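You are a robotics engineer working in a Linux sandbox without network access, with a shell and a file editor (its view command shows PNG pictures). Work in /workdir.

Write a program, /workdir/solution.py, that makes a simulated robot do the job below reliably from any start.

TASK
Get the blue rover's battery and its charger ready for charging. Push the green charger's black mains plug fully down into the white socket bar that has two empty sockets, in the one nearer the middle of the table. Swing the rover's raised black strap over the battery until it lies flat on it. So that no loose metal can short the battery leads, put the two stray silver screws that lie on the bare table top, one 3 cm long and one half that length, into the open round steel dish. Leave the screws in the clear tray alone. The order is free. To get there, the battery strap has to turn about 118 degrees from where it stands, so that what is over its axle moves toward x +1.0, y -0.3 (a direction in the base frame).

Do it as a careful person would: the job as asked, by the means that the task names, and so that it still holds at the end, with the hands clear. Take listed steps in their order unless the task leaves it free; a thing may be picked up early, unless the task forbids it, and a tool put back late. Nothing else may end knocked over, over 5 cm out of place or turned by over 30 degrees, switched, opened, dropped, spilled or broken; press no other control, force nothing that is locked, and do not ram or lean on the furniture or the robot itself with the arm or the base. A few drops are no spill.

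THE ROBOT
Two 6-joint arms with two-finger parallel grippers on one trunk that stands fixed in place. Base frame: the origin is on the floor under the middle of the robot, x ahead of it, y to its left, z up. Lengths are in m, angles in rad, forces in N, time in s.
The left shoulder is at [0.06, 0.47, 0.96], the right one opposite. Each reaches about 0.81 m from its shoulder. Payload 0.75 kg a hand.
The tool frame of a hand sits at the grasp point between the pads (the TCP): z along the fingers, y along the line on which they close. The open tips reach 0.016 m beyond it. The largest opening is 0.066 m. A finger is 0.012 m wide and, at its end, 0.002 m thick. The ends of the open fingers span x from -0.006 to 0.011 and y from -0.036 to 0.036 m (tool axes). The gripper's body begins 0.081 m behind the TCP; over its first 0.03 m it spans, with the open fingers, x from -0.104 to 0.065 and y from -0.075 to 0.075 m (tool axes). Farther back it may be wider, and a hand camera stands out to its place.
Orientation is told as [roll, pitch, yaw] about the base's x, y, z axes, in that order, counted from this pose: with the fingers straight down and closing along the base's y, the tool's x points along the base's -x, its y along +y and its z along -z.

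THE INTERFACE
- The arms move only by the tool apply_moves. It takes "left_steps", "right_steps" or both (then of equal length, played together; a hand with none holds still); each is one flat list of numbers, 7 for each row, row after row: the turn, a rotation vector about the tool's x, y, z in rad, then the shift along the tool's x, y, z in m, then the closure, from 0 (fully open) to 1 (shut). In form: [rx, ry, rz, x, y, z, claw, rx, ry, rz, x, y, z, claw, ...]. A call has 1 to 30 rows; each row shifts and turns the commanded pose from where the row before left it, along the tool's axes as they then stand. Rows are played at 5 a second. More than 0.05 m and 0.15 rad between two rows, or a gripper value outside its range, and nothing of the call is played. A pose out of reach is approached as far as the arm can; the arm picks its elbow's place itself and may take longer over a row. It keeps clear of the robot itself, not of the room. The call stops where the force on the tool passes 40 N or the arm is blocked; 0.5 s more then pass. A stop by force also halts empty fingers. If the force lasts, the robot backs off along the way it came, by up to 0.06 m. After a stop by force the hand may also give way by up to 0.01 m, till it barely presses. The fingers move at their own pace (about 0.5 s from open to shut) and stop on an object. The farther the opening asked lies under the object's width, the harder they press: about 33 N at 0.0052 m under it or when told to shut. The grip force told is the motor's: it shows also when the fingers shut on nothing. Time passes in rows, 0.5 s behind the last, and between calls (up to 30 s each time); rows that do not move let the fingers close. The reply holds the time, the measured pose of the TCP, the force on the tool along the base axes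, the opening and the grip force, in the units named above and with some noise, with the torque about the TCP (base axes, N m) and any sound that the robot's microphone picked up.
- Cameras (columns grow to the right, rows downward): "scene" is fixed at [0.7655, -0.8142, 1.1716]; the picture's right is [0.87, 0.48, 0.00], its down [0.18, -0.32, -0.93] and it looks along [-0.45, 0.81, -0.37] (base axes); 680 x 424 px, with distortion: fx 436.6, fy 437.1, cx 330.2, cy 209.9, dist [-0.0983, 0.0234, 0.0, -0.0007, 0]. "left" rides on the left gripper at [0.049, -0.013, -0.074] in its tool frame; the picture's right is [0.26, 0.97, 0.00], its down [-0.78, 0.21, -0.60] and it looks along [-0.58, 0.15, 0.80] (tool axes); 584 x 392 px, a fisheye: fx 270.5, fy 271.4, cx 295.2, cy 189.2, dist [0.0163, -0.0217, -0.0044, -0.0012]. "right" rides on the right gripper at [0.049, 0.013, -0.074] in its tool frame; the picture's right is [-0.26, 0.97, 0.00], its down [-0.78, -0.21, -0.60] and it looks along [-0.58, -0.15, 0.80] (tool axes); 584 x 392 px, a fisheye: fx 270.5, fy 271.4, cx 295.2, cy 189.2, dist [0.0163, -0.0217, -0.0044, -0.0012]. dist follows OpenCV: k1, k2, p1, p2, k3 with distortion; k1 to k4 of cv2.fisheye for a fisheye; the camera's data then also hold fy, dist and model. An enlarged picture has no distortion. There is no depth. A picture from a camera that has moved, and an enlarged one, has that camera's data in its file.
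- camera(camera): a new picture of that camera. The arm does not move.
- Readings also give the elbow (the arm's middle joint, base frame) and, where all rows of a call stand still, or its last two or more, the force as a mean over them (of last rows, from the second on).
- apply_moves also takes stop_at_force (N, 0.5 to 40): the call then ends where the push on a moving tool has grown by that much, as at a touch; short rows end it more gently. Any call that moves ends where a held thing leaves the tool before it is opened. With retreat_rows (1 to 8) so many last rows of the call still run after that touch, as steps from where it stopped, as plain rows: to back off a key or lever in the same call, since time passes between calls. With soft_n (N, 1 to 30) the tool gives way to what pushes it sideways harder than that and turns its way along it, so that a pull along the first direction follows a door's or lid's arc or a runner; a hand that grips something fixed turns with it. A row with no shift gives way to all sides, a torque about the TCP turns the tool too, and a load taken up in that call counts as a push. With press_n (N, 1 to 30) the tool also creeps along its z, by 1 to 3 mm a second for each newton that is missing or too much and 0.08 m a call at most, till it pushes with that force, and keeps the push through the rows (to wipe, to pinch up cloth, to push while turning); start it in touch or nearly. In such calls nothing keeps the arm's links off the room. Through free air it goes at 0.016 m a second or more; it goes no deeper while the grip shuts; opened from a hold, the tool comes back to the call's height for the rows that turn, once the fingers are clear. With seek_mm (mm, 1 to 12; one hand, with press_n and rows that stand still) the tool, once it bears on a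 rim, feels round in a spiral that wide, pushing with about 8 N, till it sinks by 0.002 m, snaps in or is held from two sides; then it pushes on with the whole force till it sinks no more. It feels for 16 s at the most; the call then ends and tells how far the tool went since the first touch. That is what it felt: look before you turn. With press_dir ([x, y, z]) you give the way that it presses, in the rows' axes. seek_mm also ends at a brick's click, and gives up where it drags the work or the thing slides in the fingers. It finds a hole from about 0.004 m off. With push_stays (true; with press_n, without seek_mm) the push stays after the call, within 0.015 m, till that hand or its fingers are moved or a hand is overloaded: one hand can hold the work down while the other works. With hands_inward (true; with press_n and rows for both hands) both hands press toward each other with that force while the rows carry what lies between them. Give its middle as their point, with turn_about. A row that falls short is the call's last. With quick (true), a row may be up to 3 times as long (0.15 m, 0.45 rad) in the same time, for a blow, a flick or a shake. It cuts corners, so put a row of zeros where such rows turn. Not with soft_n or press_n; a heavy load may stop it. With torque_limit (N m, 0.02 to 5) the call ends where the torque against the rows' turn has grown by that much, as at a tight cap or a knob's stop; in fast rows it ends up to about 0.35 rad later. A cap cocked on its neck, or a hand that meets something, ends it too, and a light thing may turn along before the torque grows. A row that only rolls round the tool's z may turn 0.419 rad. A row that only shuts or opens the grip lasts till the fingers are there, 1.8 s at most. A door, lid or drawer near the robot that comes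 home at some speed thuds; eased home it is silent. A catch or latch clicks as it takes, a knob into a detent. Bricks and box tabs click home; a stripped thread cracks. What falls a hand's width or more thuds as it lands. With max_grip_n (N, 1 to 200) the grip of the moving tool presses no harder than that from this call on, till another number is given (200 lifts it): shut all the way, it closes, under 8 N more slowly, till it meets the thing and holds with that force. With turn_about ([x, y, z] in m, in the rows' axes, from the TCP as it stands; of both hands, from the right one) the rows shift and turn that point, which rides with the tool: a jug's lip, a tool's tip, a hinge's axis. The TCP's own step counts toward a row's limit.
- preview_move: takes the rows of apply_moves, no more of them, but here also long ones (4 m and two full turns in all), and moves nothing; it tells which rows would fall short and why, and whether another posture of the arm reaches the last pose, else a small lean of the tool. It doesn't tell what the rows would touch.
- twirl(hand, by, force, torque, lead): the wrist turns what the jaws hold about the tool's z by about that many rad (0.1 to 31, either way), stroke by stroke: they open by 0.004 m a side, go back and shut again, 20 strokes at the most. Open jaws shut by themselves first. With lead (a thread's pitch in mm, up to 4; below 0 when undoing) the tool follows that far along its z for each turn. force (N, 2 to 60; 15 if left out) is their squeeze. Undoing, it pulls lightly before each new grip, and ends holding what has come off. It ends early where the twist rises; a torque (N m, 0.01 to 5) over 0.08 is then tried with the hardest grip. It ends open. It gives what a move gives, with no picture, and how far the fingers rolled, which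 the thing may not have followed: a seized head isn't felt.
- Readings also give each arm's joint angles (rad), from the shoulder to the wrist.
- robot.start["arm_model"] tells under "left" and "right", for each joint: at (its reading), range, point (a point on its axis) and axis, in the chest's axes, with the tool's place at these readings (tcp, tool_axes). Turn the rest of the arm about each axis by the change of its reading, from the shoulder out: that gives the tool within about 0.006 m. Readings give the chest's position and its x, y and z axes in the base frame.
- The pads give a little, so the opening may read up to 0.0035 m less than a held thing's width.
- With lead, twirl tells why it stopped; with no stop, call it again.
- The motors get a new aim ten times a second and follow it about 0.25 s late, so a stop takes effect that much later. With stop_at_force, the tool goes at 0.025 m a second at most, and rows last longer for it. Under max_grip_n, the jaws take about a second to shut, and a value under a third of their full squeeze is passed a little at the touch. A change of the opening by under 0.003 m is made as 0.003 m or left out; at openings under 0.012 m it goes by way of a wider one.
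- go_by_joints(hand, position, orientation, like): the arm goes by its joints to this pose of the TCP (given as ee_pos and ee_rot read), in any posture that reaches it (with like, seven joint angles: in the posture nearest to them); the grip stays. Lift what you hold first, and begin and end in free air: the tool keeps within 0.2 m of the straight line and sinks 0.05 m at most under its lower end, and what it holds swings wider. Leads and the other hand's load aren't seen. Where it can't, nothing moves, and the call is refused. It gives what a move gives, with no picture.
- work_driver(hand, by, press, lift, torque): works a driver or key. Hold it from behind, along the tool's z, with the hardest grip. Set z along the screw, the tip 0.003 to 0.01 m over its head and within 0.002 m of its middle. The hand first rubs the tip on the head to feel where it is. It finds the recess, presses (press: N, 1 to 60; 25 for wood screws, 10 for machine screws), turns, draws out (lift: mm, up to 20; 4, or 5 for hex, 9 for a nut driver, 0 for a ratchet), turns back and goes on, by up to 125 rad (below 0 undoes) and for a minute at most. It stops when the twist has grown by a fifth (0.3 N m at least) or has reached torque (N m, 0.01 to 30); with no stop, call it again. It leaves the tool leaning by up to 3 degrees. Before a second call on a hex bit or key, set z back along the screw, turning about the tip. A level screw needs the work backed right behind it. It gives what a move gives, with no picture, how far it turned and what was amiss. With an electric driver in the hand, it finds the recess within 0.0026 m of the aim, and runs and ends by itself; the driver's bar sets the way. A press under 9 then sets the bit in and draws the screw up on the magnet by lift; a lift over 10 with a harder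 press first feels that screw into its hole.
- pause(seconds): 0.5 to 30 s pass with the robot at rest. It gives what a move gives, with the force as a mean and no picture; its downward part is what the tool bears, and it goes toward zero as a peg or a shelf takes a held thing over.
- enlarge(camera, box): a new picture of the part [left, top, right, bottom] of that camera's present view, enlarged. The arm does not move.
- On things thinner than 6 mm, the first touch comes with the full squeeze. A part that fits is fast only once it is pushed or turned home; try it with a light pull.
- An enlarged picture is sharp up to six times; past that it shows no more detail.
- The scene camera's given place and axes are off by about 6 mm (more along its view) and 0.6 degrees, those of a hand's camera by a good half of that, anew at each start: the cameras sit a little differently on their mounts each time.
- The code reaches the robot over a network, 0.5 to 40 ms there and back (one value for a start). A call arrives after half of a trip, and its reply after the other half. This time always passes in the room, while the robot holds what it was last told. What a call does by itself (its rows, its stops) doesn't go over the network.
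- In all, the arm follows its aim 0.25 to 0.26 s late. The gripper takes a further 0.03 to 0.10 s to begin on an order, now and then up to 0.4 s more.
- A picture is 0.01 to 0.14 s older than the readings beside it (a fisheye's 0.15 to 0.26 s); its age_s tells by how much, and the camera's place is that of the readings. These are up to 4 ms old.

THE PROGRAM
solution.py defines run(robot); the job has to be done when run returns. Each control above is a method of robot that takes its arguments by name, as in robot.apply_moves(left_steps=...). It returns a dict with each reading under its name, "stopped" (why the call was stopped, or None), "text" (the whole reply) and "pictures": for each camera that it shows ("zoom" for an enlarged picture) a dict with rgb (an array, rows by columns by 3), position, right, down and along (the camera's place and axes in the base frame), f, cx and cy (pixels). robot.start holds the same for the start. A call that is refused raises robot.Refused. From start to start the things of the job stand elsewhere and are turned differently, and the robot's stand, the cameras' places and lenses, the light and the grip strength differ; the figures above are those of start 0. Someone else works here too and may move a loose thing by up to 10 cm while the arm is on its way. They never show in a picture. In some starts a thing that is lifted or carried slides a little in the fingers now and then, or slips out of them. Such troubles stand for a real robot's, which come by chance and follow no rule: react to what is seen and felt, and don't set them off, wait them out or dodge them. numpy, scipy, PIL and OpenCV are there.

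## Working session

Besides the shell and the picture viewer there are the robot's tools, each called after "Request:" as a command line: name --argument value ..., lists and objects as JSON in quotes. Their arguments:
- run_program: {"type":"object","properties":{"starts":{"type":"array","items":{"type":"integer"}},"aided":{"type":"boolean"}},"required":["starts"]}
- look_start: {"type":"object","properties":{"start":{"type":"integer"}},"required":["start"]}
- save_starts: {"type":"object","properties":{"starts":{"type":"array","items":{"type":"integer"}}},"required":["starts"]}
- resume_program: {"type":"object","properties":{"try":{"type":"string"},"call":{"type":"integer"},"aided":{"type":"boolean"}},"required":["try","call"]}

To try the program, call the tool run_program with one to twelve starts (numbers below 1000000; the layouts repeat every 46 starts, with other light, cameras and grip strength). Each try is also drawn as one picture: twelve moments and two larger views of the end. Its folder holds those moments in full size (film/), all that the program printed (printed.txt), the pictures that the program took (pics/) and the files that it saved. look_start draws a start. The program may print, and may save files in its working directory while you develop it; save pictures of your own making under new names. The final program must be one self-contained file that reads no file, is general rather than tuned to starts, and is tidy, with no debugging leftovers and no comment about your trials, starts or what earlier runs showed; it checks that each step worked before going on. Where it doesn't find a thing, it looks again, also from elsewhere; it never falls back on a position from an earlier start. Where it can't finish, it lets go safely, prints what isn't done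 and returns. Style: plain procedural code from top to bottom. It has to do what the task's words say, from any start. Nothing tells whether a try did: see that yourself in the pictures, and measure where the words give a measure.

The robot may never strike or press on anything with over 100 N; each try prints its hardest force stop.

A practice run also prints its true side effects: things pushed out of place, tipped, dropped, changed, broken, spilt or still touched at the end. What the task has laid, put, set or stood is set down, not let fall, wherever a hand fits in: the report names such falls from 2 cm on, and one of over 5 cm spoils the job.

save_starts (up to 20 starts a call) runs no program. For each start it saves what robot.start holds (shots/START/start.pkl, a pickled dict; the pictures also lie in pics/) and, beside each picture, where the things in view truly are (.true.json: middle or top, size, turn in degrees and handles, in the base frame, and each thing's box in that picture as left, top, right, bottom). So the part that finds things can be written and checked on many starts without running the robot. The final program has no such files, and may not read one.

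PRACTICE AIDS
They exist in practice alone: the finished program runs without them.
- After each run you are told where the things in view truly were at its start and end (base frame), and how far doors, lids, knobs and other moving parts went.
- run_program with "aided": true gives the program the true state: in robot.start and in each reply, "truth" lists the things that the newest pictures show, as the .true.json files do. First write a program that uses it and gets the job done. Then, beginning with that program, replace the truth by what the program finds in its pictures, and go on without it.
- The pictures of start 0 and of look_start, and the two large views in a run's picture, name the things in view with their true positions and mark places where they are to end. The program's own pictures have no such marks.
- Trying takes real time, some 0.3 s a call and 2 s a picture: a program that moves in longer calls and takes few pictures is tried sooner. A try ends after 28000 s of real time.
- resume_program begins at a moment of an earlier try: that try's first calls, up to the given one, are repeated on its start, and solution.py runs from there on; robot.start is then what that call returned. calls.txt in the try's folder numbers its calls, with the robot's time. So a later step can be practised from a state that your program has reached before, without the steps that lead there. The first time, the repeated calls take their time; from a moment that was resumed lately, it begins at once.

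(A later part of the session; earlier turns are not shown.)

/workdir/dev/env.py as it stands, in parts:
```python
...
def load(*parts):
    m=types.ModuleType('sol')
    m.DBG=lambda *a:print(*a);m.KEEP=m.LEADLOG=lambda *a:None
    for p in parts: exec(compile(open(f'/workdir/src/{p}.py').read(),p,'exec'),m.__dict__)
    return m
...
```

Request:
run_program --starts '[56,57,58,59,60,61,62,63,64,65]'

```text
start 56: the program ran to its end; ended at 1452 s after 867 calls; force stops 0; side effects: none; picture: runs/044_start56/film.png
truly, at the start (base frame, m): battery charger plug middle [0.492, -0.203, 0.761], turned -101.0 degrees; socket middle [0.352, -0.31, 0.768], turned 90.0 degrees; battery strap middle [0.472, 0.259, 0.88], turned to 120.0 degrees (shut -3.0, open 170.0); long screw middle [0.625, -0.167, 0.742], turned 100.0 degrees; steel parts dish middle [0.59, -0.25, 0.752], turned 90.0 degrees; short screw middle [0.52, -0.281, 0.742], turned -124.0 degrees; start button middle [0.407, -0.038, 0.788], slid to -0.0 (shut 0.0, open 0.002); balance wire middle [0.45, 0.121, 0.798]; balance wire middle [0.453, 0.119, 0.799]; balance board middle [0.34, 0.055, 0.744], turned 90.0 degrees; balance wire middle [0.456, 0.118, 0.798]; balance board lead middle [0.344, 0.011, 0.746]; balance wire middle [0.458, 0.118, 0.798]; charger mode switch middle [0.407, -0.08, 0.789], slid to 0.0 (shut 0.0, open 0.01); motor nut middle [0.417, 0.236, 0.827], turned 75.0 degrees; charge current dial middle [0.408, -0.121, 0.793], turned to 0.0 degrees (shut 0.0, open 180.0)
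truly, at the end (base frame, m): battery charger plug middle [0.352, -0.31, 0.781], turned 90.0 degrees; socket middle [0.352, -0.31, 0.768], turned 90.0 degrees; battery strap middle [0.519, 0.246, 0.852], turned to -0.4 degrees (shut -3.0, open 170.0); long screw middle [0.625, -0.167, 0.742], turned 100.0 degrees; steel parts dish middle [0.574, -0.185, 0.752], turned 95.0 degrees; short screw middle [0.562, -0.183, 0.749], turned -150.0 degrees; slotted wall panel middle [0.407, 0.332, 0.849], turned 76.0 degrees; motor nut middle [0.427, 0.263, 0.827], turned 76.0 degrees; motor nut middle [0.418, 0.235, 0.827], turned 76.0 degrees; motor nut middle [0.443, 0.227, 0.827], turned 76.0 degrees; battery charger cord middle [0.417, -0.247, 0.775]; drive wheel middle [0.394, 0.256, 0.778], turned to 0.0 degrees (shut 0.0, open 360.0); rover battery middle [0.517, 0.267, 0.839], turned 76.0 degrees; rover chassis middle [0.56, 0.397, 0.805], turned 76.0 degrees; organiser lid middle [0.525, 0.623, 0.818], turned to 91.0 degrees (shut 0.0, open 92.0); controller module middle [0.594, 0.338, 0.849], turned 76.0 degrees
truly, parts that move: battery strap turns from -3 (shut) to 170 (open) degrees: 120 at the start, -0.4 to 120 on the way, -0.4 at the end; start button slides from 0 (shut) to 2 (open) mm: -0 at the start, -0 to -0 on the way, -0 at the end; charger mode switch slides from 0 (shut) to 10 (open) mm: 0 at the start, 0 to 0 on the way, 0 at the end; charge current dial turns from 0 (shut) to 180 (open) degrees: 0 at the start, 0 to 0 on the way, 0 at the end; drive wheel turns from 0 (shut) to 360 (open) degrees: 0 at the start, 0 to 0 on the way, 0 at the end; organiser lid turns from 0 (shut) to 92 (open) degrees: 91 at the start, 91 to 91 on the way, 91 at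 the end; main switch slides from 0 (shut) to 10 (open) mm: 0 at the start, 0 to 0 on the way, 0 at the end; kitchen scale tare button slides from 0 (shut) to 2 (open) mm: -0 at the start, -0 to -0 on the way, -0 at the end
Not done: putting the screws into the dish (the long screw did not show in the dish).

start 57: the program ran to its end; ended at 474 s after 294 calls; force stops 0; side effects: none; picture: runs/044_start57/film.png
truly, at the start (base frame, m): battery charger plug middle [0.474, -0.251, 0.761], turned -39.0 degrees; socket middle [0.352, -0.31, 0.768], turned 90.0 degrees; battery strap middle [0.472, 0.259, 0.88], turned to 120.0 degrees (shut -3.0, open 170.0); long screw middle [0.574, -0.101, 0.742], turned -176.0 degrees; steel parts dish middle [0.559, -0.23, 0.752], turned 92.0 degrees; charge current dial middle [0.408, -0.121, 0.793], turned to 0.0 degrees (shut 0.0, open 180.0); balance wire middle [0.45, 0.121, 0.798]; balance wire middle [0.453, 0.119, 0.799]; balance wire middle [0.456, 0.118, 0.798]; balance wire middle [0.458, 0.118, 0.798]; battery power lead middle [0.484, 0.092, 0.799]; charger mode switch middle [0.407, -0.08, 0.789], slid to 0.0 (shut 0.0, open 0.01); motor nut middle [0.441, 0.228, 0.827], turned 75.0 degrees; start button middle [0.407, -0.038, 0.788], slid to -0.0 (shut 0.0, open 0.002); battery return lead middle [0.495, 0.09, 0.796]; balance board middle [0.34, 0.055, 0.744], turned 90.0 degrees
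truly, at the end (base frame, m): battery charger plug middle [0.352, -0.31, 0.782], turned 90.0 degrees; socket middle [0.352, -0.31, 0.768], turned 90.0 degrees; battery strap middle [0.519, 0.246, 0.852], turned to -0.4 degrees (shut -3.0, open 170.0); long screw middle [0.552, -0.242, 0.749], turned -154.0 degrees; steel parts dish middle [0.559, -0.23, 0.752], turned 92.0 degrees; short screw middle [0.558, -0.221, 0.749], turned 23.0 degrees; slotted wall panel middle [0.408, 0.331, 0.849], turned 76.0 degrees; motor nut middle [0.427, 0.263, 0.827], turned 76.0 degrees; motor nut middle [0.419, 0.234, 0.827], turned 76.0 degrees; organiser lid middle [0.525, 0.623, 0.818], turned to 91.0 degrees (shut 0.0, open 92.0); rover battery middle [0.518, 0.266, 0.839], turned 76.0 degrees; rover chassis middle [0.56, 0.397, 0.805], turned 76.0 degrees; controller module middle [0.595, 0.338, 0.849], turned 76.0 degrees; battery charger cord middle [0.432, -0.245, 0.773]; timber stand middle [0.524, 0.281, 0.776], turned 76.0 degrees; kitchen scale middle [0.57, -0.455, 0.749], turned 90.0 degrees
truly, parts that move: battery strap turns from -3 (shut) to 170 (open) degrees: 120 at the start, -0.4 to 120 on the way, -0.4 at the end; charge current dial turns from 0 (shut) to 180 (open) degrees: 0 at the start, 0 to 0 on the way, 0 at the end; charger mode switch slides from 0 (shut) to 10 (open) mm: 0 at the start, 0 to 0 on the way, 0 at the end; start button slides from 0 (shut) to 2 (open) mm: -0 at the start, -0 to -0 on the way, -0 at the end; drive wheel turns from 0 (shut) to 360 (open) degrees: 0 at the start, 0 to 0 on the way, 0 at the end; drive wheel turns from 0 (shut) to 360 (open) degrees: 0 at the start, 0 to 0 on the way, 0 at the end; drive wheel turns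 from 0 (shut) to 360 (open) degrees: 0 at the start, 0 to 0 on the way, 0 at the end; organiser lid turns from 0 (shut) to 92 (open) degrees: 91 at the start, 91 to 91 on the way, 91 at the end

start 58: the program ran to its end; ended at 435 s after 290 calls; force stops 0; side effects: none; picture: runs/044_start58/film.png
truly, at the start (base frame, m): battery charger plug middle [0.526, -0.213, 0.761], turned 85.0 degrees; socket middle [0.402, -0.31, 0.768], turned 90.0 degrees; battery strap middle [0.522, 0.259, 0.88], turned to 120.0 degrees (shut -3.0, open 170.0); long screw middle [0.672, -0.165, 0.742], turned -48.0 degrees; steel parts dish middle [0.627, -0.238, 0.752], turned 5.0 degrees; short screw middle [0.612, -0.317, 0.742], turned 169.0 degrees; balance wire middle [0.5, 0.121, 0.798]; balance wire middle [0.503, 0.119, 0.799]; balance wire middle [0.506, 0.118, 0.798]; balance board middle [0.39, 0.055, 0.744], turned 90.0 degrees; balance wire middle [0.508, 0.118, 0.798]; start button middle [0.457, -0.038, 0.788], slid to -0.0 (shut 0.0, open 0.002); balance board lead middle [0.394, 0.011, 0.746]; battery power lead middle [0.534, 0.092, 0.799]; charger mode switch middle [0.457, -0.08, 0.789], slid to 0.0 (shut 0.0, open 0.01); battery return lead middle [0.545, 0.09, 0.796]
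truly, at the end (base frame, m): battery charger plug middle [0.402, -0.31, 0.782], turned 90.0 degrees; socket middle [0.402, -0.31, 0.768], turned 90.0 degrees; battery strap middle [0.569, 0.246, 0.852], turned to -0.4 degrees (shut -3.0, open 170.0); long screw middle [0.627, -0.248, 0.749], turned 21.0 degrees; steel parts dish middle [0.627, -0.238, 0.752], turned 5.0 degrees; short screw middle [0.628, -0.234, 0.749], turned -179.0 degrees; slotted wall panel middle [0.458, 0.331, 0.849], turned 76.0 degrees; drive wheel middle [0.445, 0.255, 0.778], turned to 0.0 degrees (shut 0.0, open 360.0); battery charger cord middle [0.456, -0.259, 0.759]; rover battery middle [0.568, 0.266, 0.839], turned 76.0 degrees; organiser lid middle [0.575, 0.623, 0.818], turned to 91.0 degrees (shut 0.0, open 92.0); rover chassis middle [0.61, 0.397, 0.805], turned 76.0 degrees; controller module middle [0.645, 0.338, 0.849], turned 76.0 degrees; terminal block middle [0.502, 0.652, 0.75], turned 33.0 degrees; timber stand middle [0.574, 0.281, 0.776], turned 76.0 degrees; terminal block middle [0.492, 0.684, 0.75], turned 45.0 degrees
truly, parts that move: battery strap turns from -3 (shut) to 170 (open) degrees: 120 at the start, -0.4 to 120 on the way, -0.4 at the end; start button slides from 0 (shut) to 2 (open) mm: -0 at the start, -0 to -0 on the way, -0 at the end; charger mode switch slides from 0 (shut) to 10 (open) mm: 0 at the start, 0 to 0 on the way, 0 at the end; drive wheel turns from 0 (shut) to 360 (open) degrees: 0 at the start, 0 to 0 on the way, 0 at the end; organiser lid turns from 0 (shut) to 92 (open) degrees: 91 at the start, 91 to 91 on the way, 91 at the end; drive wheel turns from 0 (shut) to 360 (open) degrees: 0 at the start, 0 to 0 on the way, 0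 at the end; drive wheel turns from 0 (shut) to 360 (open) degrees: 0 at the start, 0 to 0 on the way, 0 at the end; drive wheel turns from 0 (shut) to 360 (open) degrees: 0 at the start, 0 to 0 on the way, 0 at the end

start 59: the program ran to its end; ended at 566 s after 368 calls; force stops 1, the hardest at 40 N; side effects: none; picture: runs/044_start59/film.png
truly, at the start (base frame, m): battery charger plug middle [0.568, -0.123, 0.761], turned -100.0 degrees; socket middle [0.352, -0.26, 0.768], turned 90.0 degrees; battery strap middle [0.472, 0.309, 0.88], turned to 120.0 degrees (shut -3.0, open 170.0); long screw middle [0.573, -0.038, 0.742], turned -101.0 degrees; steel parts dish middle [0.579, -0.231, 0.752], turned -19.0 degrees; short screw middle [0.48, -0.24, 0.742], turned 22.0 degrees; balance wire middle [0.45, 0.171, 0.798]; balance wire middle [0.453, 0.169, 0.799]; balance wire middle [0.456, 0.168, 0.798]; balance wire middle [0.458, 0.168, 0.798]; start button middle [0.407, 0.012, 0.788], slid to -0.0 (shut 0.0, open 0.002); battery power lead middle [0.484, 0.142, 0.799]; balance board middle [0.34, 0.105, 0.744], turned 90.0 degrees; battery return lead middle [0.495, 0.14, 0.796]; balance board lead middle [0.344, 0.061, 0.746]; charger mode switch middle [0.407, -0.03, 0.789], slid to 0.0 (shut 0.0, open 0.01)
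truly, at the end (base frame, m): battery charger plug middle [0.352, -0.26, 0.782], turned 90.0 degrees; socket middle [0.352, -0.26, 0.768], turned 90.0 degrees; battery strap middle [0.519, 0.296, 0.852], turned to -0.4 degrees (shut -3.0, open 170.0); long screw middle [0.574, -0.229, 0.749], turned -147.0 degrees; steel parts dish middle [0.579, -0.231, 0.752], turned -19.0 degrees; short screw middle [0.581, -0.24, 0.749], turned 31.0 degrees; slotted wall panel middle [0.408, 0.382, 0.849], turned 76.0 degrees; motor nut middle [0.427, 0.313, 0.827], turned 76.0 degrees; motor nut middle [0.418, 0.285, 0.827], turned 76.0 degrees; rover battery middle [0.518, 0.317, 0.839], turned 76.0 degrees; rover chassis middle [0.559, 0.447, 0.805], turned 76.0 degrees; controller module middle [0.594, 0.388, 0.849], turned 76.0 degrees; timber stand middle [0.524, 0.331, 0.776], turned 76.0 degrees; organiser lid middle [0.525, 0.673, 0.818], turned to 91.0 degrees (shut 0.0, open 92.0); battery charger cord middle [0.406, -0.204, 0.771]; kitchen scale middle [0.57, -0.405, 0.749], turned 90.0 degrees
truly, parts that move: battery strap turns from -3 (shut) to 170 (open) degrees: 120 at the start, -0.4 to 120 on the way, -0.4 at the end; start button slides from 0 (shut) to 2 (open) mm: -0 at the start, -0 to -0 on the way, -0 at the end; charger mode switch slides from 0 (shut) to 10 (open) mm: 0 at the start, 0 to 0 on the way, 0 at the end; charge current dial turns from 0 (shut) to 180 (open) degrees: 0 at the start, 0 to 0 on the way, 0 at the end; drive wheel turns from 0 (shut) to 360 (open) degrees: 0 at the start, 0 to 0 on the way, 0 at the end; organiser lid turns from 0 (shut) to 92 (open) degrees: 91 at the start, 91 to 91 on the way, 91 at the end; test button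 slides from 0 (shut) to 1 (open) mm: -0 at the start, -0 to -0 on the way, -0 at the end; main switch slides from 0 (shut) to 10 (open) mm: 0 at the start, 0 to 0 on the way, 0 at the end

start 60: the program ran to its end; ended at 517 s after 334 calls; force stops 1, the hardest at 40 N; side effects: none; picture: runs/044_start60/film.png
truly, at the start (base frame, m): battery charger plug middle [0.54, -0.121, 0.761], turned -128.0 degrees; socket middle [0.352, -0.26, 0.768], turned 90.0 degrees; battery strap middle [0.472, 0.309, 0.88], turned to 120.0 degrees (shut -3.0, open 170.0); long screw middle [0.548, -0.076, 0.742], turned -173.0 degrees; steel parts dish middle [0.581, -0.23, 0.752], turned -149.0 degrees; short screw middle [0.441, -0.358, 0.742], turned 44.0 degrees; motor nut middle [0.417, 0.286, 0.827], turned 75.0 degrees; motor nut middle [0.441, 0.278, 0.827], turned 75.0 degrees; balance wire middle [0.45, 0.171, 0.798]; balance wire middle [0.453, 0.169, 0.799]; balance wire middle [0.456, 0.168, 0.798]; balance wire middle [0.458, 0.168, 0.798]; motor nut middle [0.426, 0.315, 0.827], turned 75.0 degrees; battery power lead middle [0.484, 0.142, 0.799]; battery return lead middle [0.495, 0.14, 0.796]; rover battery middle [0.516, 0.317, 0.839], turned 75.0 degrees
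truly, at the end (base frame, m): battery charger plug middle [0.352, -0.26, 0.782], turned 90.0 degrees; socket middle [0.352, -0.26, 0.768], turned 90.0 degrees; battery strap middle [0.521, 0.295, 0.852], turned to -0.4 degrees (shut -3.0, open 170.0); long screw middle [0.573, -0.225, 0.749], turned -157.0 degrees; steel parts dish middle [0.581, -0.23, 0.752], turned -149.0 degrees; short screw middle [0.585, -0.24, 0.749], turned 10.0 degrees; slotted wall panel middle [0.409, 0.38, 0.849], turned 76.0 degrees; motor nut middle [0.429, 0.311, 0.827], turned 76.0 degrees; motor nut middle [0.421, 0.282, 0.827], turned 76.0 degrees; rover battery middle [0.52, 0.316, 0.839], turned 76.0 degrees; rover chassis middle [0.56, 0.446, 0.805], turned 76.0 degrees; controller module middle [0.596, 0.388, 0.849], turned 76.0 degrees; timber stand middle [0.526, 0.33, 0.776], turned 76.0 degrees; organiser lid middle [0.525, 0.673, 0.818], turned to 91.0 degrees (shut 0.0, open 92.0); battery charger cord middle [0.406, -0.207, 0.769]; kitchen scale middle [0.57, -0.405, 0.749], turned 90.0 degrees
truly, parts that move: battery strap turns from -3 (shut) to 170 (open) degrees: 120 at the start, -0.4 to 120 on the way, -0.4 at the end; start button slides from 0 (shut) to 2 (open) mm: -0 at the start, -0 to -0 on the way, -0 at the end; charger mode switch slides from 0 (shut) to 10 (open) mm: 0 at the start, 0 to 0 on the way, 0 at the end; charge current dial turns from 0 (shut) to 180 (open) degrees: 0 at the start, 0 to 0 on the way, 0 at the end; drive wheel turns from 0 (shut) to 360 (open) degrees: 0 at the start, 0 to 0 on the way, 0 at the end; organiser lid turns from 0 (shut) to 92 (open) degrees: 91 at the start, 91 to 91 on the way, 91 at the end; drive wheel turns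 from 0 (shut) to 360 (open) degrees: 0 at the start, 0 to 0 on the way, 0 at the end; drive wheel turns from 0 (shut) to 360 (open) degrees: 0 at the start, 0 to 0 on the way, 0 at the end

start 61: the program ran to its end; ended at 653 s after 425 calls; force stops 0; side effects: none; picture: runs/044_start61/film.png
truly, at the start (base frame, m): battery charger plug middle [0.524, -0.214, 0.761], turned -167.0 degrees; socket middle [0.402, -0.31, 0.768], turned 90.0 degrees; battery strap middle [0.522, 0.259, 0.88], turned to 120.0 degrees (shut -3.0, open 170.0); long screw middle [0.65, -0.133, 0.742], turned -49.0 degrees; steel parts dish middle [0.622, -0.249, 0.752], turned -156.0 degrees; balance board middle [0.39, 0.055, 0.744], turned 90.0 degrees; balance board lead middle [0.394, 0.011, 0.746]; start button middle [0.457, -0.038, 0.788], slid to -0.0 (shut 0.0, open 0.002); balance wire middle [0.5, 0.121, 0.798]; balance wire middle [0.503, 0.119, 0.799]; balance wire middle [0.506, 0.118, 0.798]; charge current dial middle [0.458, -0.121, 0.793], turned to 0.0 degrees (shut 0.0, open 180.0); balance wire middle [0.508, 0.118, 0.798]; charger mode switch middle [0.457, -0.08, 0.789], slid to 0.0 (shut 0.0, open 0.01); battery charger cord middle [0.463, -0.166, 0.778]; battery power lead middle [0.534, 0.092, 0.799]
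truly, at the end (base frame, m): battery charger plug middle [0.402, -0.31, 0.782], turned 90.0 degrees; socket middle [0.402, -0.31, 0.768], turned 90.0 degrees; battery strap middle [0.568, 0.246, 0.852], turned to -0.4 degrees (shut -3.0, open 170.0); long screw middle [0.633, -0.255, 0.749], turned 23.0 degrees; steel parts dish middle [0.622, -0.249, 0.752], turned -156.0 degrees; short screw middle [0.616, -0.243, 0.749], turned 21.0 degrees; slotted wall panel middle [0.457, 0.332, 0.849], turned 76.0 degrees; battery charger cord middle [0.449, -0.232, 0.787]; rover battery middle [0.567, 0.267, 0.839], turned 75.0 degrees; rover chassis middle [0.61, 0.397, 0.805], turned 76.0 degrees; organiser lid middle [0.575, 0.623, 0.818], turned to 91.0 degrees (shut 0.0, open 92.0); controller module middle [0.644, 0.338, 0.849], turned 76.0 degrees; terminal block middle [0.502, 0.652, 0.75], turned 33.0 degrees; timber stand middle [0.574, 0.281, 0.776], turned 75.0 degrees; terminal block middle [0.492, 0.684, 0.75], turned 45.0 degrees; kitchen scale middle [0.62, -0.455, 0.749], turned 90.0 degrees
truly, parts that move: battery strap turns from -3 (shut) to 170 (open) degrees: 120 at the start, -0.4 to 120 on the way, -0.4 at the end; start button slides from 0 (shut) to 2 (open) mm: -0 at the start, -0 to -0 on the way, -0 at the end; charge current dial turns from 0 (shut) to 180 (open) degrees: 0 at the start, 0 to 0 on the way, 0 at the end; charger mode switch slides from 0 (shut) to 10 (open) mm: 0 at the start, 0 to 0 on the way, 0 at the end; drive wheel turns from 0 (shut) to 360 (open) degrees: 0 at the start, 0 to 0 on the way, 0 at the end; organiser lid turns from 0 (shut) to 92 (open) degrees: 91 at the start, 91 to 91 on the way, 91 at the end; kitchen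 scale tare button slides from 0 (shut) to 2 (open) mm: -0 at the start, -0 to -0 on the way, -0 at the end; main switch slides from 0 (shut) to 10 (open) mm: 0 at the start, 0 to 0 on the way, 0 at the end

start 62: the program ran to its end; ended at 553 s after 347 calls; force stops 0; side effects: none; picture: runs/044_start62/film.png
truly, at the start (base frame, m): battery charger plug middle [0.47, -0.312, 0.761], turned -164.0 degrees; socket middle [0.352, -0.31, 0.768], turned 90.0 degrees; battery strap middle [0.472, 0.259, 0.88], turned to 120.0 degrees (shut -3.0, open 170.0); long screw middle [0.559, -0.152, 0.742], turned -103.0 degrees; steel parts dish middle [0.59, -0.25, 0.752], turned 90.0 degrees; short screw middle [0.519, -0.275, 0.742], turned -41.0 degrees; charge current dial middle [0.408, -0.121, 0.793], turned to 0.0 degrees (shut 0.0, open 180.0); charger mode switch middle [0.407, -0.08, 0.789], slid to 0.0 (shut 0.0, open 0.01); battery charger cord middle [0.463, -0.227, 0.754]; battery charger middle [0.385, -0.085, 0.762], turned 90.0 degrees; start button middle [0.407, -0.038, 0.788], slid to -0.0 (shut 0.0, open 0.002); balance wire middle [0.45, 0.121, 0.798]; balance wire middle [0.453, 0.119, 0.799]; balance wire middle [0.456, 0.118, 0.798]; balance wire middle [0.458, 0.118, 0.798]; balance board middle [0.34, 0.055, 0.744], turned 90.0 degrees
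truly, at the end (base frame, m): battery charger plug middle [0.352, -0.31, 0.781], turned 90.0 degrees; socket middle [0.352, -0.31, 0.768], turned 90.0 degrees; battery strap middle [0.518, 0.247, 0.852], turned to -0.4 degrees (shut -3.0, open 170.0); long screw middle [0.583, -0.247, 0.749], turned -155.0 degrees; steel parts dish middle [0.59, -0.25, 0.752], turned 90.0 degrees; short screw middle [0.594, -0.259, 0.749], turned 21.0 degrees; slotted wall panel middle [0.407, 0.333, 0.849], turned 75.0 degrees; motor nut middle [0.417, 0.236, 0.827], turned 75.0 degrees; rover battery middle [0.517, 0.267, 0.839], turned 75.0 degrees; rover chassis middle [0.559, 0.397, 0.805], turned 75.0 degrees; drive wheel middle [0.393, 0.257, 0.778], turned to 0.0 degrees (shut 0.0, open 360.0); organiser lid middle [0.525, 0.623, 0.818], turned to 91.0 degrees (shut 0.0, open 92.0); controller module middle [0.594, 0.338, 0.849], turned 75.0 degrees; battery charger cord middle [0.415, -0.256, 0.757]; timber stand middle [0.523, 0.282, 0.776], turned 75.0 degrees; kitchen scale middle [0.57, -0.455, 0.749], turned 90.0 degrees
truly, parts that move: battery strap turns from -3 (shut) to 170 (open) degrees: 120 at the start, -0.4 to 120 on the way, -0.4 at the end; charge current dial turns from 0 (shut) to 180 (open) degrees: 0 at the start, 0 to 0 on the way, 0 at the end; charger mode switch slides from 0 (shut) to 10 (open) mm: 0 at the start, 0 to 0 on the way, 0 at the end; start button slides from 0 (shut) to 2 (open) mm: -0 at the start, -0 to -0 on the way, -0 at the end; drive wheel turns from 0 (shut) to 360 (open) degrees: 0 at the start, 0 to 0 on the way, 0 at the end; drive wheel turns from 0 (shut) to 360 (open) degrees: 0 at the start, 0 to 0 on the way, 0 at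 the end; drive wheel turns from 0 (shut) to 360 (open) degrees: 0 at the start, 0 to 0 on the way, 0 at the end; organiser lid turns from 0 (shut) to 92 (open) degrees: 91 at the start, 91 to 91 on the way, 91 at the end

start 63: the program ran to its end; ended at 462 s after 295 calls; force stops 0; side effects: none; picture: runs/044_start63/film.png
truly, at the start (base frame, m): battery charger plug middle [0.538, -0.242, 0.761], turned -25.0 degrees; socket middle [0.402, -0.31, 0.768], turned 90.0 degrees; battery strap middle [0.522, 0.259, 0.88], turned to 120.0 degrees (shut -3.0, open 170.0); long screw middle [0.629, -0.092, 0.742], turned 77.0 degrees; steel parts dish middle [0.62, -0.291, 0.752], turned -91.0 degrees; short screw middle [0.606, -0.22, 0.742], turned 53.0 degrees; motor nut middle [0.467, 0.236, 0.827], turned 75.0 degrees; balance wire middle [0.5, 0.121, 0.798]; balance wire middle [0.503, 0.119, 0.799]; balance wire middle [0.506, 0.118, 0.798]; balance wire middle [0.508, 0.118, 0.798]; balance board middle [0.39, 0.055, 0.744], turned 90.0 degrees; balance board lead middle [0.394, 0.011, 0.746]; start button middle [0.457, -0.038, 0.788], slid to -0.0 (shut 0.0, open 0.002); battery power lead middle [0.534, 0.092, 0.799]; battery return lead middle [0.545, 0.09, 0.796]
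truly, at the end (base frame, m): battery charger plug middle [0.402, -0.31, 0.782], turned 90.0 degrees; socket middle [0.402, -0.31, 0.768], turned 90.0 degrees; battery strap middle [0.569, 0.246, 0.852], turned to -0.4 degrees (shut -3.0, open 170.0); long screw middle [0.623, -0.299, 0.749], turned 16.0 degrees; steel parts dish middle [0.62, -0.291, 0.752], turned -91.0 degrees; short screw middle [0.616, -0.286, 0.749], turned 20.0 degrees; slotted wall panel middle [0.458, 0.332, 0.849], turned 76.0 degrees; drive wheel middle [0.444, 0.256, 0.778], turned to 0.0 degrees (shut 0.0, open 360.0); rover battery middle [0.568, 0.267, 0.839], turned 76.0 degrees; organiser lid middle [0.575, 0.623, 0.818], turned to 91.0 degrees (shut 0.0, open 92.0); rover chassis middle [0.61, 0.397, 0.805], turned 76.0 degrees; battery charger cord middle [0.482, -0.248, 0.771]; controller module middle [0.644, 0.338, 0.849], turned 76.0 degrees; terminal block middle [0.502, 0.652, 0.75], turned 33.0 degrees; timber stand middle [0.574, 0.281, 0.776], turned 76.0 degrees; terminal block middle [0.492, 0.684, 0.75], turned 45.0 degrees
truly, parts that move: battery strap turns from -3 (shut) to 170 (open) degrees: 120 at the start, -0.4 to 120 on the way, -0.4 at the end; start button slides from 0 (shut) to 2 (open) mm: -0 at the start, -0 to -0 on the way, -0 at the end; drive wheel turns from 0 (shut) to 360 (open) degrees: 0 at the start, 0 to 0 on the way, 0 at the end; drive wheel turns from 0 (shut) to 360 (open) degrees: 0 at the start, 0 to 0 on the way, 0 at the end; drive wheel turns from 0 (shut) to 360 (open) degrees: 0 at the start, 0 to 0 on the way, 0 at the end; organiser lid turns from 0 (shut) to 92 (open) degrees: 91 at the start, 91 to 91 on the way, 91 at the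 end; drive wheel turns from 0 (shut) to 360 (open) degrees: 0 at the start, 0 to 0 on the way, 0 at the end; drive wheel turns from 0 (shut) to 360 (open) degrees: 0 at the start, 0 to 0 on the way, 0 at the end

start 64: the program ran to its end; ended at 472 s after 309 calls; force stops 0; side effects: none; picture: runs/044_start64/film.png
truly, at the start (base frame, m): battery charger plug middle [0.518, -0.148, 0.761], turned 54.0 degrees; socket middle [0.352, -0.31, 0.768], turned 90.0 degrees; battery strap middle [0.472, 0.259, 0.88], turned to 120.0 degrees (shut -3.0, open 170.0); steel parts dish middle [0.593, -0.275, 0.752], turned 104.0 degrees; balance wire middle [0.45, 0.121, 0.798]; balance wire middle [0.453, 0.119, 0.799]; balance wire middle [0.456, 0.118, 0.798]; balance wire middle [0.458, 0.118, 0.798]; start button middle [0.407, -0.038, 0.788], slid to -0.0 (shut 0.0, open 0.002); balance board middle [0.34, 0.055, 0.744], turned 90.0 degrees; balance board lead middle [0.344, 0.011, 0.746]; battery power lead middle [0.484, 0.092, 0.799]; charger mode switch middle [0.407, -0.08, 0.789], slid to 0.0 (shut 0.0, open 0.01); battery return lead middle [0.495, 0.09, 0.796]; slotted wall panel middle [0.407, 0.333, 0.849], turned 75.0 degrees; drive wheel middle [0.393, 0.258, 0.778], turned to 0.0 degrees (shut 0.0, open 360.0)
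truly, at the end (base frame, m): battery charger plug middle [0.352, -0.31, 0.781], turned 90.0 degrees; socket middle [0.352, -0.31, 0.768], turned 90.0 degrees; battery strap middle [0.52, 0.245, 0.852], turned to -0.4 degrees (shut -3.0, open 170.0); long screw middle [0.587, -0.282, 0.749], turned -173.0 degrees; steel parts dish middle [0.593, -0.275, 0.752], turned 104.0 degrees; short screw middle [0.588, -0.268, 0.749], turned 114.0 degrees; slotted wall panel middle [0.408, 0.33, 0.849], turned 76.0 degrees; motor nut middle [0.428, 0.261, 0.827], turned 76.0 degrees; motor nut middle [0.42, 0.233, 0.827], turned 76.0 degrees; motor nut middle [0.444, 0.225, 0.827], turned 76.0 degrees; drive wheel middle [0.395, 0.254, 0.778], turned to 0.0 degrees (shut 0.0, open 360.0); rover battery middle [0.519, 0.266, 0.839], turned 76.0 degrees; rover chassis middle [0.56, 0.396, 0.805], turned 76.0 degrees; organiser lid middle [0.525, 0.623, 0.818], turned to 91.0 degrees (shut 0.0, open 92.0); battery charger cord middle [0.406, -0.259, 0.758]; controller module middle [0.595, 0.338, 0.849], turned 76.0 degrees
truly, parts that move: battery strap turns from -3 (shut) to 170 (open) degrees: 120 at the start, -0.4 to 120 on the way, -0.4 at the end; start button slides from 0 (shut) to 2 (open) mm: -0 at the start, -0 to -0 on the way, -0 at the end; charger mode switch slides from 0 (shut) to 10 (open) mm: 0 at the start, 0 to 0 on the way, 0 at the end; drive wheel turns from 0 (shut) to 360 (open) degrees: 0 at the start, 0 to 0 on the way, 0 at the end; drive wheel turns from 0 (shut) to 360 (open) degrees: 0 at the start, 0 to 0 on the way, 0 at the end; drive wheel turns from 0 (shut) to 360 (open) degrees: 0 at the start, 0 to 0 on the way, 0 at the end; organiser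 lid turns from 0 (shut) to 92 (open) degrees: 91 at the start, 91 to 91 on the way, 91 at the end; drive wheel turns from 0 (shut) to 360 (open) degrees: 0 at the start, 0 to 0 on the way, 0 at the end

start 65: the program ran to its end; ended at 561 s after 364 calls; force stops 0; side effects: none; picture: runs/044_start65/film.png
truly, at the start (base frame, m): battery charger plug middle [0.47, -0.26, 0.761], turned 90.0 degrees; socket middle [0.352, -0.31, 0.768], turned 90.0 degrees; battery strap middle [0.472, 0.259, 0.88], turned to 120.0 degrees (shut -3.0, open 170.0); steel parts dish middle [0.566, -0.276, 0.752], turned -46.0 degrees; charge current dial middle [0.408, -0.121, 0.793], turned to 0.0 degrees (shut 0.0, open 180.0); charger mode switch middle [0.407, -0.08, 0.789], slid to 0.0 (shut 0.0, open 0.01); battery charger middle [0.385, -0.085, 0.762], turned 90.0 degrees; start button middle [0.407, -0.038, 0.788], slid to -0.0 (shut 0.0, open 0.002); battery charger cord middle [0.486, -0.209, 0.754]; motor nut middle [0.417, 0.236, 0.827], turned 75.0 degrees; motor nut middle [0.441, 0.228, 0.827], turned 75.0 degrees; balance wire middle [0.45, 0.121, 0.798]; balance wire middle [0.453, 0.119, 0.799]; balance wire middle [0.456, 0.118, 0.798]; balance board lead middle [0.344, 0.011, 0.746]; balance wire middle [0.458, 0.118, 0.798]
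truly, at the end (base frame, m): battery charger plug middle [0.352, -0.31, 0.781], turned 90.0 degrees; socket middle [0.352, -0.31, 0.768], turned 90.0 degrees; battery strap middle [0.519, 0.246, 0.852], turned to -0.4 degrees (shut -3.0, open 170.0); long screw middle [0.605, -0.216, 0.749], turned 29.0 degrees; steel parts dish middle [0.601, -0.218, 0.752], turned -43.0 degrees; short screw middle [0.579, -0.209, 0.749], turned 13.0 degrees; slotted wall panel middle [0.408, 0.332, 0.849], turned 76.0 degrees; rover battery middle [0.518, 0.266, 0.839], turned 76.0 degrees; organiser lid middle [0.525, 0.623, 0.818], turned to 91.0 degrees (shut 0.0, open 92.0); rover chassis middle [0.56, 0.397, 0.805], turned 76.0 degrees; controller module middle [0.595, 0.338, 0.849], turned 76.0 degrees; battery charger cord middle [0.429, -0.249, 0.769]; timber stand middle [0.524, 0.281, 0.776], turned 76.0 degrees; terminal block middle [0.452, 0.652, 0.75], turned 33.0 degrees; kitchen scale middle [0.57, -0.455, 0.749], turned 90.0 degrees; terminal block middle [0.442, 0.684, 0.75], turned 45.0 degrees
truly, parts that move: battery strap turns from -3 (shut) to 170 (open) degrees: 120 at the start, -0.4 to 120 on the way, -0.4 at the end; charge current dial turns from 0 (shut) to 180 (open) degrees: 0 at the start, 0 to 0 on the way, 0 at the end; charger mode switch slides from 0 (shut) to 10 (open) mm: 0 at the start, 0 to 0 on the way, 0 at the end; start button slides from 0 (shut) to 2 (open) mm: -0 at the start, -0 to -0 on the way, -0 at the end; drive wheel turns from 0 (shut) to 360 (open) degrees: 0 at the start, 0 to 0 on the way, 0 at the end; drive wheel turns from 0 (shut) to 360 (open) degrees: 0 at the start, 0 to 0 on the way, 0 at the end; drive wheel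 turns from 0 (shut) to 360 (open) degrees: 0 at the start, 0 to 0 on the way, 0 at the end; organiser lid turns from 0 (shut) to 92 (open) degrees: 91 at the start, 91 to 91 on the way, 91 at the end
```

```bash
cd /workdir; cat src/c_find.py | sed -n '/^# -.*screw/,$p' | head -190; grep -n '^def \|^# -' src/c_find.py
```

```text
3:# ---------------------------------------------------------------- finding things
5:def merged_from_above(shots, grid):
14:def lifted_into_focus(shots, point, radius):
28:def meeting_point(eyes, points):
35:def disc(radius, cell):
40:def peaks(score, radius, least):
46:def best_apart(rated, gap):
55:def is_green(rgb):
59:def find_battery(shots, middle):
80:def find_sockets(shot, middle, half, cell):
98:def edge_directions(image, blur, faint):
105:def find_dish(shots, middle, half, least=0.47):
124:def steel_marks(shot, grid):
141:def screw_match(marks, cell, length, yaw):
157:def halved(marks):
162:def table_grid(shot):
167:def lone_marks(shot):
186:def screw_shapes(shots):
206:def rating_near(rated, places, reach):
212:def screw_candidates(shots):
222:def find_screw(shots, middle, half):
240:def glints(shots, screw):
255:def filled_area(shots, dish):
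262:def plug_candidates(shots, middle, half):
278:def brightness(shot):
284:def outline_rays(shot, middle):
302:def plug_gaps(centre, rot, eyes, rays):
313:def fit_plug(eyes, rays, centre, rot, spread):
335:def darkness_at(shots, plug, points):
341:def find_plug(shots, middle):
```

View /workdir/runs/044_start56/film.png

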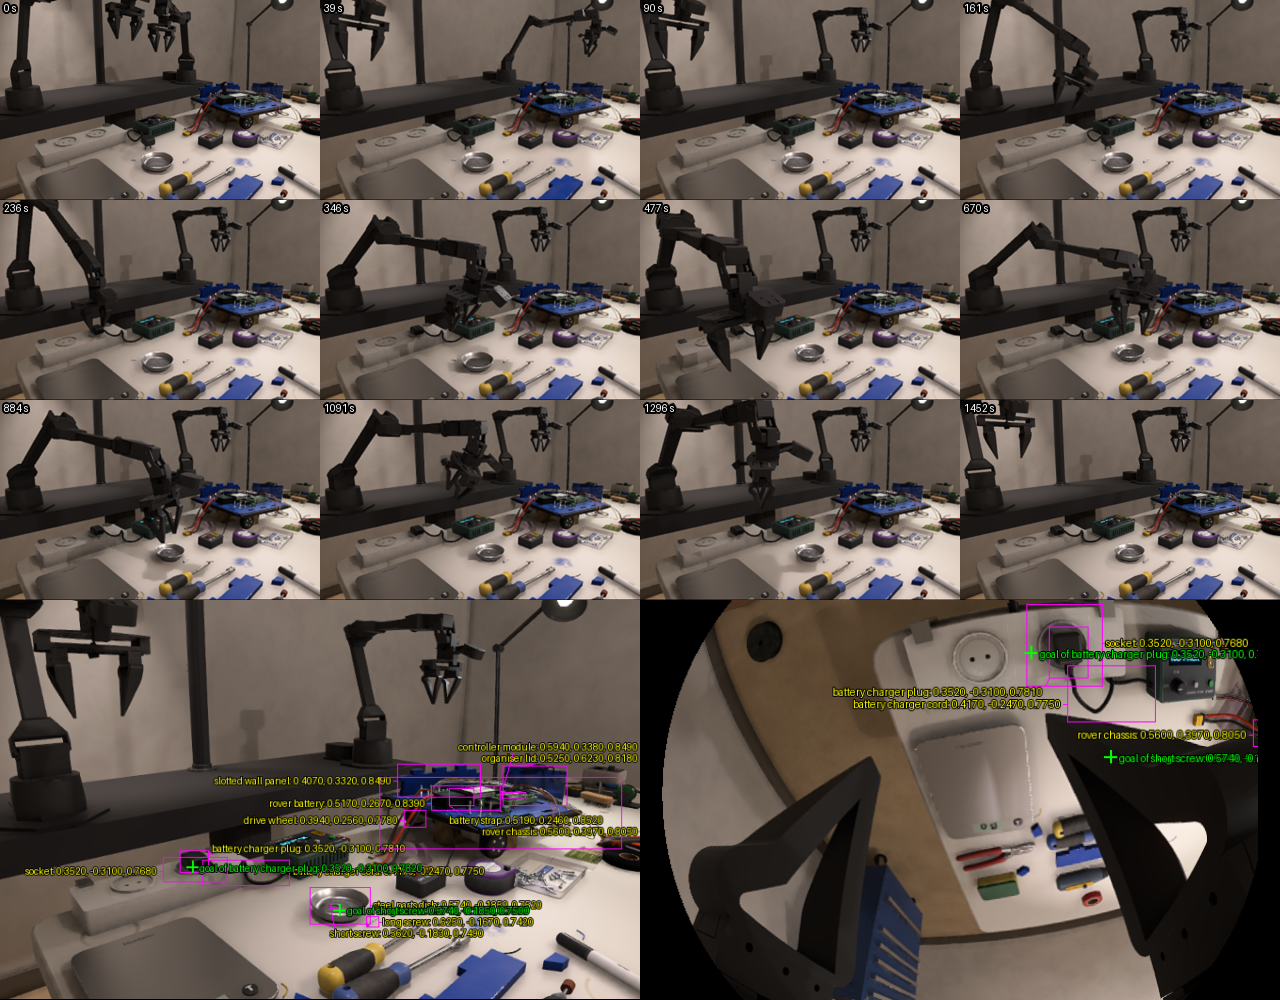

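```bash
cd /workdir; sed -n 1,56p src/c_find.py; sed -n 98,261p src/c_find.py
```

```text
# ---------------------------------------------------------------- finding things

def merged_from_above(shots, grid):
    """The median of several pictures on a level grid: sharp for what lies at the grid's height."""
    views = [from_above(shot, grid) for shot in shots]
    count = np.sum([seen for _, seen in views], axis=0)
    ordered = np.sort([np.where(seen[..., None], rgb, 255) for rgb, seen in views], axis=0)
    median = np.take_along_axis(ordered, (count // 2)[None, ..., None], axis=0)[0]
    return median * (count > 0)[..., None].astype(np.uint8)


def lifted_into_focus(shots, point, radius):
    """The point moved up or down to where the pictures agree best on the flat patch around it."""
    rises = np.arange(-0.014, 0.0141, 0.0005)
    patch = level_grid(point, radius, 0.0007)
    useful = [shot for shot in shots if from_above(shot, patch)[1].all()]
    if len(useful) < 2:
        return point
    agreement = []
    for rise in rises:
        views = np.array([grey(from_above(shot, patch + UP * rise)[0]).ravel() for shot in useful])
        agreement.append(np.linalg.norm(unit(views - views.mean(axis=1, keepdims=True)).sum(axis=0)))
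    return point + UP * rises[np.argmax(ndimage.gaussian_filter1d(agreement, 2))]


def meeting_point(eyes, points):
    """The point nearest to all the lines from the eyes through the points."""
    rays = unit(np.subtract(points, eyes))
    across = np.eye(3) - rays[:, :, None] * rays[:, None, :]
    return np.linalg.lstsq(across.sum(axis=0), np.einsum("nij,nj->i", across, eyes), rcond=None)[0]


def disc(radius, cell):
    size = 2 * int(round(radius / cell)) + 1
    return cv2.getStructuringElement(cv2.MORPH_ELLIPSE, (size, size))


def peaks(score, radius, least):
    """Rows and columns of the local maxima, best first."""
    found = np.argwhere((score >= ndimage.maximum_filter(score, 2 * radius + 1)) & (score > least))
    return [tuple(place) for place in found[np.argsort(-score[tuple(found.T)])]]


def best_apart(rated, gap):
    """The places of (place, rating) pairs, best first, without those that lie close to a better one."""
    found = []
    for place, _ in sorted(rated, key=lambda pair: -pair[1]):
        if all(np.linalg.norm(place - other) > gap for other in found):
            found.append(place)
    return found


def is_green(rgb):
    return (rgb[..., 1] > 1.2 * rgb[..., 0] + 2) & (rgb[..., 1] > 1.05 * rgb[..., 2])
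def edge_directions(image, blur, faint):
    """The slopes of an image as complex numbers of twice their angle: of size one, unless they are faint."""
    smooth = cv2.GaussianBlur(image, (0, 0), blur)
    slope = np.gradient(smooth, axis=1) + 1j * np.gradient(smooth, axis=0)
    return slope ** 2 / (np.abs(slope) ** 2 + faint ** 2)


def find_dish(shots, middle, half, least=0.47):
    """The centre of the dish's rim: a circle of its size whose edge shows all the way round."""
    cell = 0.001
    grid = level_grid(np.array([*middle[:2], DISH_RIM]), half + DISH_RADIUS + 0.01, cell)
    offsets = level_grid(np.zeros(3), DISH_RADIUS + 0.004, cell)
    ring = np.exp(-((np.linalg.norm(offsets, axis=-1) - DISH_RADIUS) / 0.001) ** 2)
    votes = looks = 0
    for shot in shots:
        rgb, seen = from_above(shot, grid)
        edge = edge_directions(np.log(grey(rgb) + 20), 0.7, 0.02) * seen
        angle = 2 * np.arctan2(offsets[..., 1], offsets[..., 0])
        votes += cv2.filter2D(edge.real, -1, ring * np.cos(angle)) + cv2.filter2D(edge.imag, -1, ring * np.sin(angle))
        looks += cv2.filter2D(seen.astype(np.float32), -1, ring)
    score = votes / np.maximum(looks, 0.8 * ring.sum()) * (np.abs(grid - middle)[..., :2].max(axis=-1) < half)
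    best = np.unravel_index(score.argmax(), score.shape)
    DBG('dish', grid[best], score[best])
    return grid[best] if score[best] > least else None


def steel_marks(shot, grid):
    """Maps on a level grid: likeness to a small steel part, unlikeness to bare table, and the direction of edges."""
    cell = np.linalg.norm(grid[0, 1] - grid[0, 0])
    rgb, seen = from_above(shot, grid)
    fine = np.log(cv2.GaussianBlur(np.float32(rgb), (0, 0), 0.6) + 8)
    ground = cv2.medianBlur(rgb, 2 * int(0.007 / cell) + 1) + np.float32(8)
    tint = cv2.GaussianBlur(fine - np.log(ground), (0, 0), 0.0003 / cell)
    contrast = np.clip(cv2.morphologyEx(grey(fine), cv2.MORPH_GRADIENT, disc(0.0008, cell)) / 0.5, 0, 1)
    bluish = np.clip((tint[..., 2] - tint[..., 0]) / 0.06, -1, 1)
    coloured = np.clip((np.ptp(tint, axis=2) - 0.25) / 0.15, 0, 1)
    black = np.clip((-0.8 - grey(tint)) / 0.3, 0, 1)
    bare = seen & (grey(ground) > 0.27 * np.percentile(grey(shot.rgb), 85))
    steel = (0.65 * contrast + 0.35 * bluish - 1.5 * np.maximum(coloured, 0.6 * black)) * bare
    grain = edge_directions(grey(fine), 0.0002 / cell, 75 * cell) * bare
    return np.float32([steel, np.where(bare, contrast, 1), grain.real, grain.imag])


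def screw_match(marks, cell, length, yaw):
    """How well a screw with its head toward yaw explains the marks round each cell."""
    steel, clutter, *grain = marks
    offsets = level_grid(np.zeros(3), length / 2 + 0.006, cell)
    ahead, aside = offsets @ along(yaw), np.abs(offsets @ along(yaw + np.pi / 2))
    off_shaft = np.maximum(np.abs(ahead + 0.0014) - length / 2 + 0.0014, aside - 0.0017)
    outside = np.minimum(off_shaft, np.maximum(np.abs(ahead - length / 2 + 0.0014) - 0.0014, aside - 0.003))
    shaft, body = np.clip(0.5 - off_shaft / cell, 0, 1), np.clip(0.5 - outside / cell, 0, 1)
    border = (0.0015 < outside) & (outside < 0.0045)
    ends = border & (aside < 0.002)
    lengthwise = -grain[0] * np.cos(2 * yaw) - grain[1] * np.sin(2 * yaw)
    return (0.6 * cv2.filter2D(steel, -1, body / body.sum())
            + 0.5 * cv2.filter2D(np.float32(lengthwise), -1, shaft / shaft.sum() - 0.7 * ends / ends.sum())
            - 0.7 * cv2.filter2D(clutter, -1, 0.7 * border / border.sum() + 0.3 * ends / ends.sum()))


def halved(marks):
    """Maps on a grid of twice the cell."""
    return np.array([cv2.GaussianBlur(mark, (3, 3), 0)[::2, ::2] for mark in marks])


def table_grid(shot):
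    """A level grid over the part of the table that a picture shows."""
    return level_grid(on_level(shot, np.array(shot.rgb.shape[1::-1]) / 2, TABLE + 0.002).round(3), 0.17, 0.0005)


def lone_marks(shot):
    """Marks of about a screw's size that lie by themselves on the table: each one's place and likeness to steel."""
    grid = table_grid(shot)
    steel, clutter = steel_marks(shot, grid)[:2]
    marks = []
    for level in (0.2, 0.35, 0.55, 0.85):
        labels = ndimage.label(cv2.morphologyEx(np.uint8(clutter > level), cv2.MORPH_CLOSE, disc(0.001, 0.0005)))[0]
        for label, box in enumerate(ndimage.find_objects(labels), 1):
            if 18 <= max(labels[box].shape) <= 80:
                window = tuple(slice(max(part.start - 14, 0), part.stop + 14) for part in box)
                gap = ndimage.distance_transform_edt(labels[window] != label, 0.0005)
                points = grid[window][gap == 0]
                width, length = np.sqrt(12 * np.abs(np.linalg.eigvalsh(np.cov(points[:, :2].T))))
                if 0.009 < length < 0.04 and 0.0025 < width < 0.012:
                    around = np.percentile(clutter[window][(0.002 < gap) & (gap < 0.006)], 93)
                    marks.append((points.mean(axis=0), np.mean(steel[window][gap == 0]) - around))
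    return marks


def screw_shapes(shots):
    """Places where a screw's shape fits the marks of all pictures together, each with how well it fits."""
    cell, grids = 0.001, np.array([table_grid(shot)[[0, -1], [0, -1]] for shot in shots])
    corner = grids.min(axis=(0, 1))
    spans = np.round((grids - corner)[..., 1::-1] / cell).astype(int)
    total = np.zeros((4, *spans.max(axis=(0, 1)) + 1), np.float32)
    count = np.zeros_like(total[0])
    for shot, ((top, left), (bottom, right)) in zip(shots, spans):
        grid = table_grid(shot)
        seen = cv2.erode(np.uint8(from_above(shot, grid)[1]), np.ones((9, 9)))[::2, ::2]
        total[:, top:bottom + 1, left:right + 1] += halved(steel_marks(shot, grid)) * seen
        count[top:bottom + 1, left:right + 1] += seen
    marks = total / np.maximum(count, 1)
    marks[1][count == 0] = 1
    score = np.max([screw_match(marks, cell, length, yaw)
                    for length, yaw in product(SCREWS.values(), np.arange(24) * np.pi / 12)], axis=0)
    return [(corner + (X * column + Y * row) * cell, score[row, column] * (1 if count[row, column] > 1 else 0.7))
            for row, column in peaks(score, 10, 0.05)]


def rating_near(rated, places, reach):
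    """For each place the best rating among (place, rating) pairs, fading with their distance."""
    return np.max([np.zeros(len(places))] + [rating * np.exp(-np.sum((places - other) ** 2, axis=1) / reach ** 2)
                                             for other, rating in rated], axis=0)


def screw_candidates(shots):
    """Places that may hold a screw, first those where its shape fits and several pictures show a lone mark."""
    if not shots:
        return []
    views, shapes = [lone_marks(shot) for shot in shots], screw_shapes(shots)
    places = np.reshape([place for place, rating in sum(views, shapes) if rating > 0.05], (-1, 3))
    lone = sum(rating_near(view, places, 0.005) for view in views)
    return best_apart(zip(places, (lone + 0.2) * (rating_near(shapes, places, 0.015) + 0.03)), 0.018)


def find_screw(shots, middle, half):
    """The screw that close pictures show near a place: its name, centre and the yaw of its head."""
    fine = level_grid(np.array([*middle[:2], TABLE + 0.002]), half + 0.02, 0.00025)
    grid, near = fine[::2, ::2], np.abs(fine - middle)[::2, ::2, :2].max(axis=-1) < half
    views = [halved(steel_marks(shot, fine)) for shot in shots]
    marks = np.mean(views, axis=0)
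    best = SimpleNamespace(score=-1)
    for name, yaw in product(SCREWS, np.arange(60) * np.pi / 30):
        score = screw_match(marks, 0.0005, SCREWS[name], yaw) * near
        if score.max() > best.score:
            best = SimpleNamespace(name=name, yaw=yaw, score=score.max(), centre=grid.reshape(-1, 3)[score.argmax()])
    close = np.linalg.norm(grid - best.centre, axis=-1) < 0.002
    best.least = np.median([screw_match(view, 0.0005, SCREWS[best.name], best.yaw)[close].max() for view in views])
    KEEP('screw', shots, middle, half, best)
    DBG('screw', best.name, best.centre, round(np.degrees(best.yaw)), best.score, best.least)
    return best if best.score > 0.3 and best.least > 0.2 else None


def glints(shots, screw):
    """True if most pictures show a thin highlight along it that stops at both ends, as none does on a rim or wire."""
    half = SCREWS[screw.name] / 2
    offsets = level_grid(np.zeros(3), half + 0.009, 0.00025)
    ahead, aside = offsets[0, :, 0], offsets[:, 0, 1]
    grid = screw.centre + offsets @ turn(UP * screw.yaw).T
    views = [np.log(cv2.GaussianBlur(grey(from_above(shot, grid)[0]), (0, 0), 0.6) + 8) for shot in shots]
    highlights = np.array([cv2.morphologyEx(view, cv2.MORPH_TOPHAT, disc(0.001, 0.00025)) for view in views])
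    profiles = highlights[:, np.abs(aside) < 0.003].max(axis=1)
    shaft, *beyond_ends = (np.median(profiles[:, np.abs(ahead - middle) < reach], axis=1) for middle, reach
                           in ((-0.0014, half - 0.002), (-half - 0.0045, 0.0025), (half + 0.0045, 0.0025)))
    DBG('glints', np.median(shaft), np.mean(beyond_ends, axis=1).max() / shaft.mean())
    return np.median(shaft) > 0.075 and np.mean(beyond_ends, axis=1).max() < 0.42 * shaft.mean()


def filled_area(shots, dish):
    """The area of the dish's floor on which all these pictures show something."""
    grid = level_grid(np.array([*dish[:2], DISH_FLOOR + 0.002]), 0.04, 0.00025)
    marked = np.min([steel_marks(shot, grid)[1] for shot in shots], axis=0) > 0.3
    return np.sum(marked & (np.linalg.norm((grid - dish)[..., :2], axis=-1) < 0.025)) * 0.00025 ** 2
```

```bash
cd /workdir; cat > dev/near.py <<'E'
import json,glob,sys,numpy as np
d=sys.argv[1];p=np.array([float(v) for v in sys.argv[2:4]]+[0.742])
out=[]
for f in sorted(glob.glob(f'runs/{d}/pics/*_zoom.json')):
    j=json.load(open(f)); 
    if not out and len(sys.argv)>4: print(j.keys())
    c=j.get('camera',j)
    v=p-np.array(c['position']);v/=np.linalg.norm(v)
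    ang=np.degrees(np.arccos(v@np.array(c['along'])))
    half=np.degrees(np.arctan(c['cx']/c['f']))
    if half<20 and ang<half*0.8: out.append(f.split('/')[-1][:-10]+'(%d/%d)'%(ang,half))
print(' '.join(out))
E
python3 dev/near.py 044_start56 0.625 -0.167; cat runs/044_start56/pics/$(ls runs/044_start56/pics | grep zoom.json | head -1)
```

```text
118(9/15) 246(8/13) 291(11/18) 303(4/19) 307(12/19) 649(8/15) 655(9/12)
{"position": [0.463, 0.2569, 1.0909], "right": [0.278, 0.9604, 0.0197], "down": [0.84, -0.253, 0.48], "along": [0.466, -0.1169, -0.877], "f": 1008.8, "cx": 292.6, "cy": 662.7, "age_s": 0.232}
```

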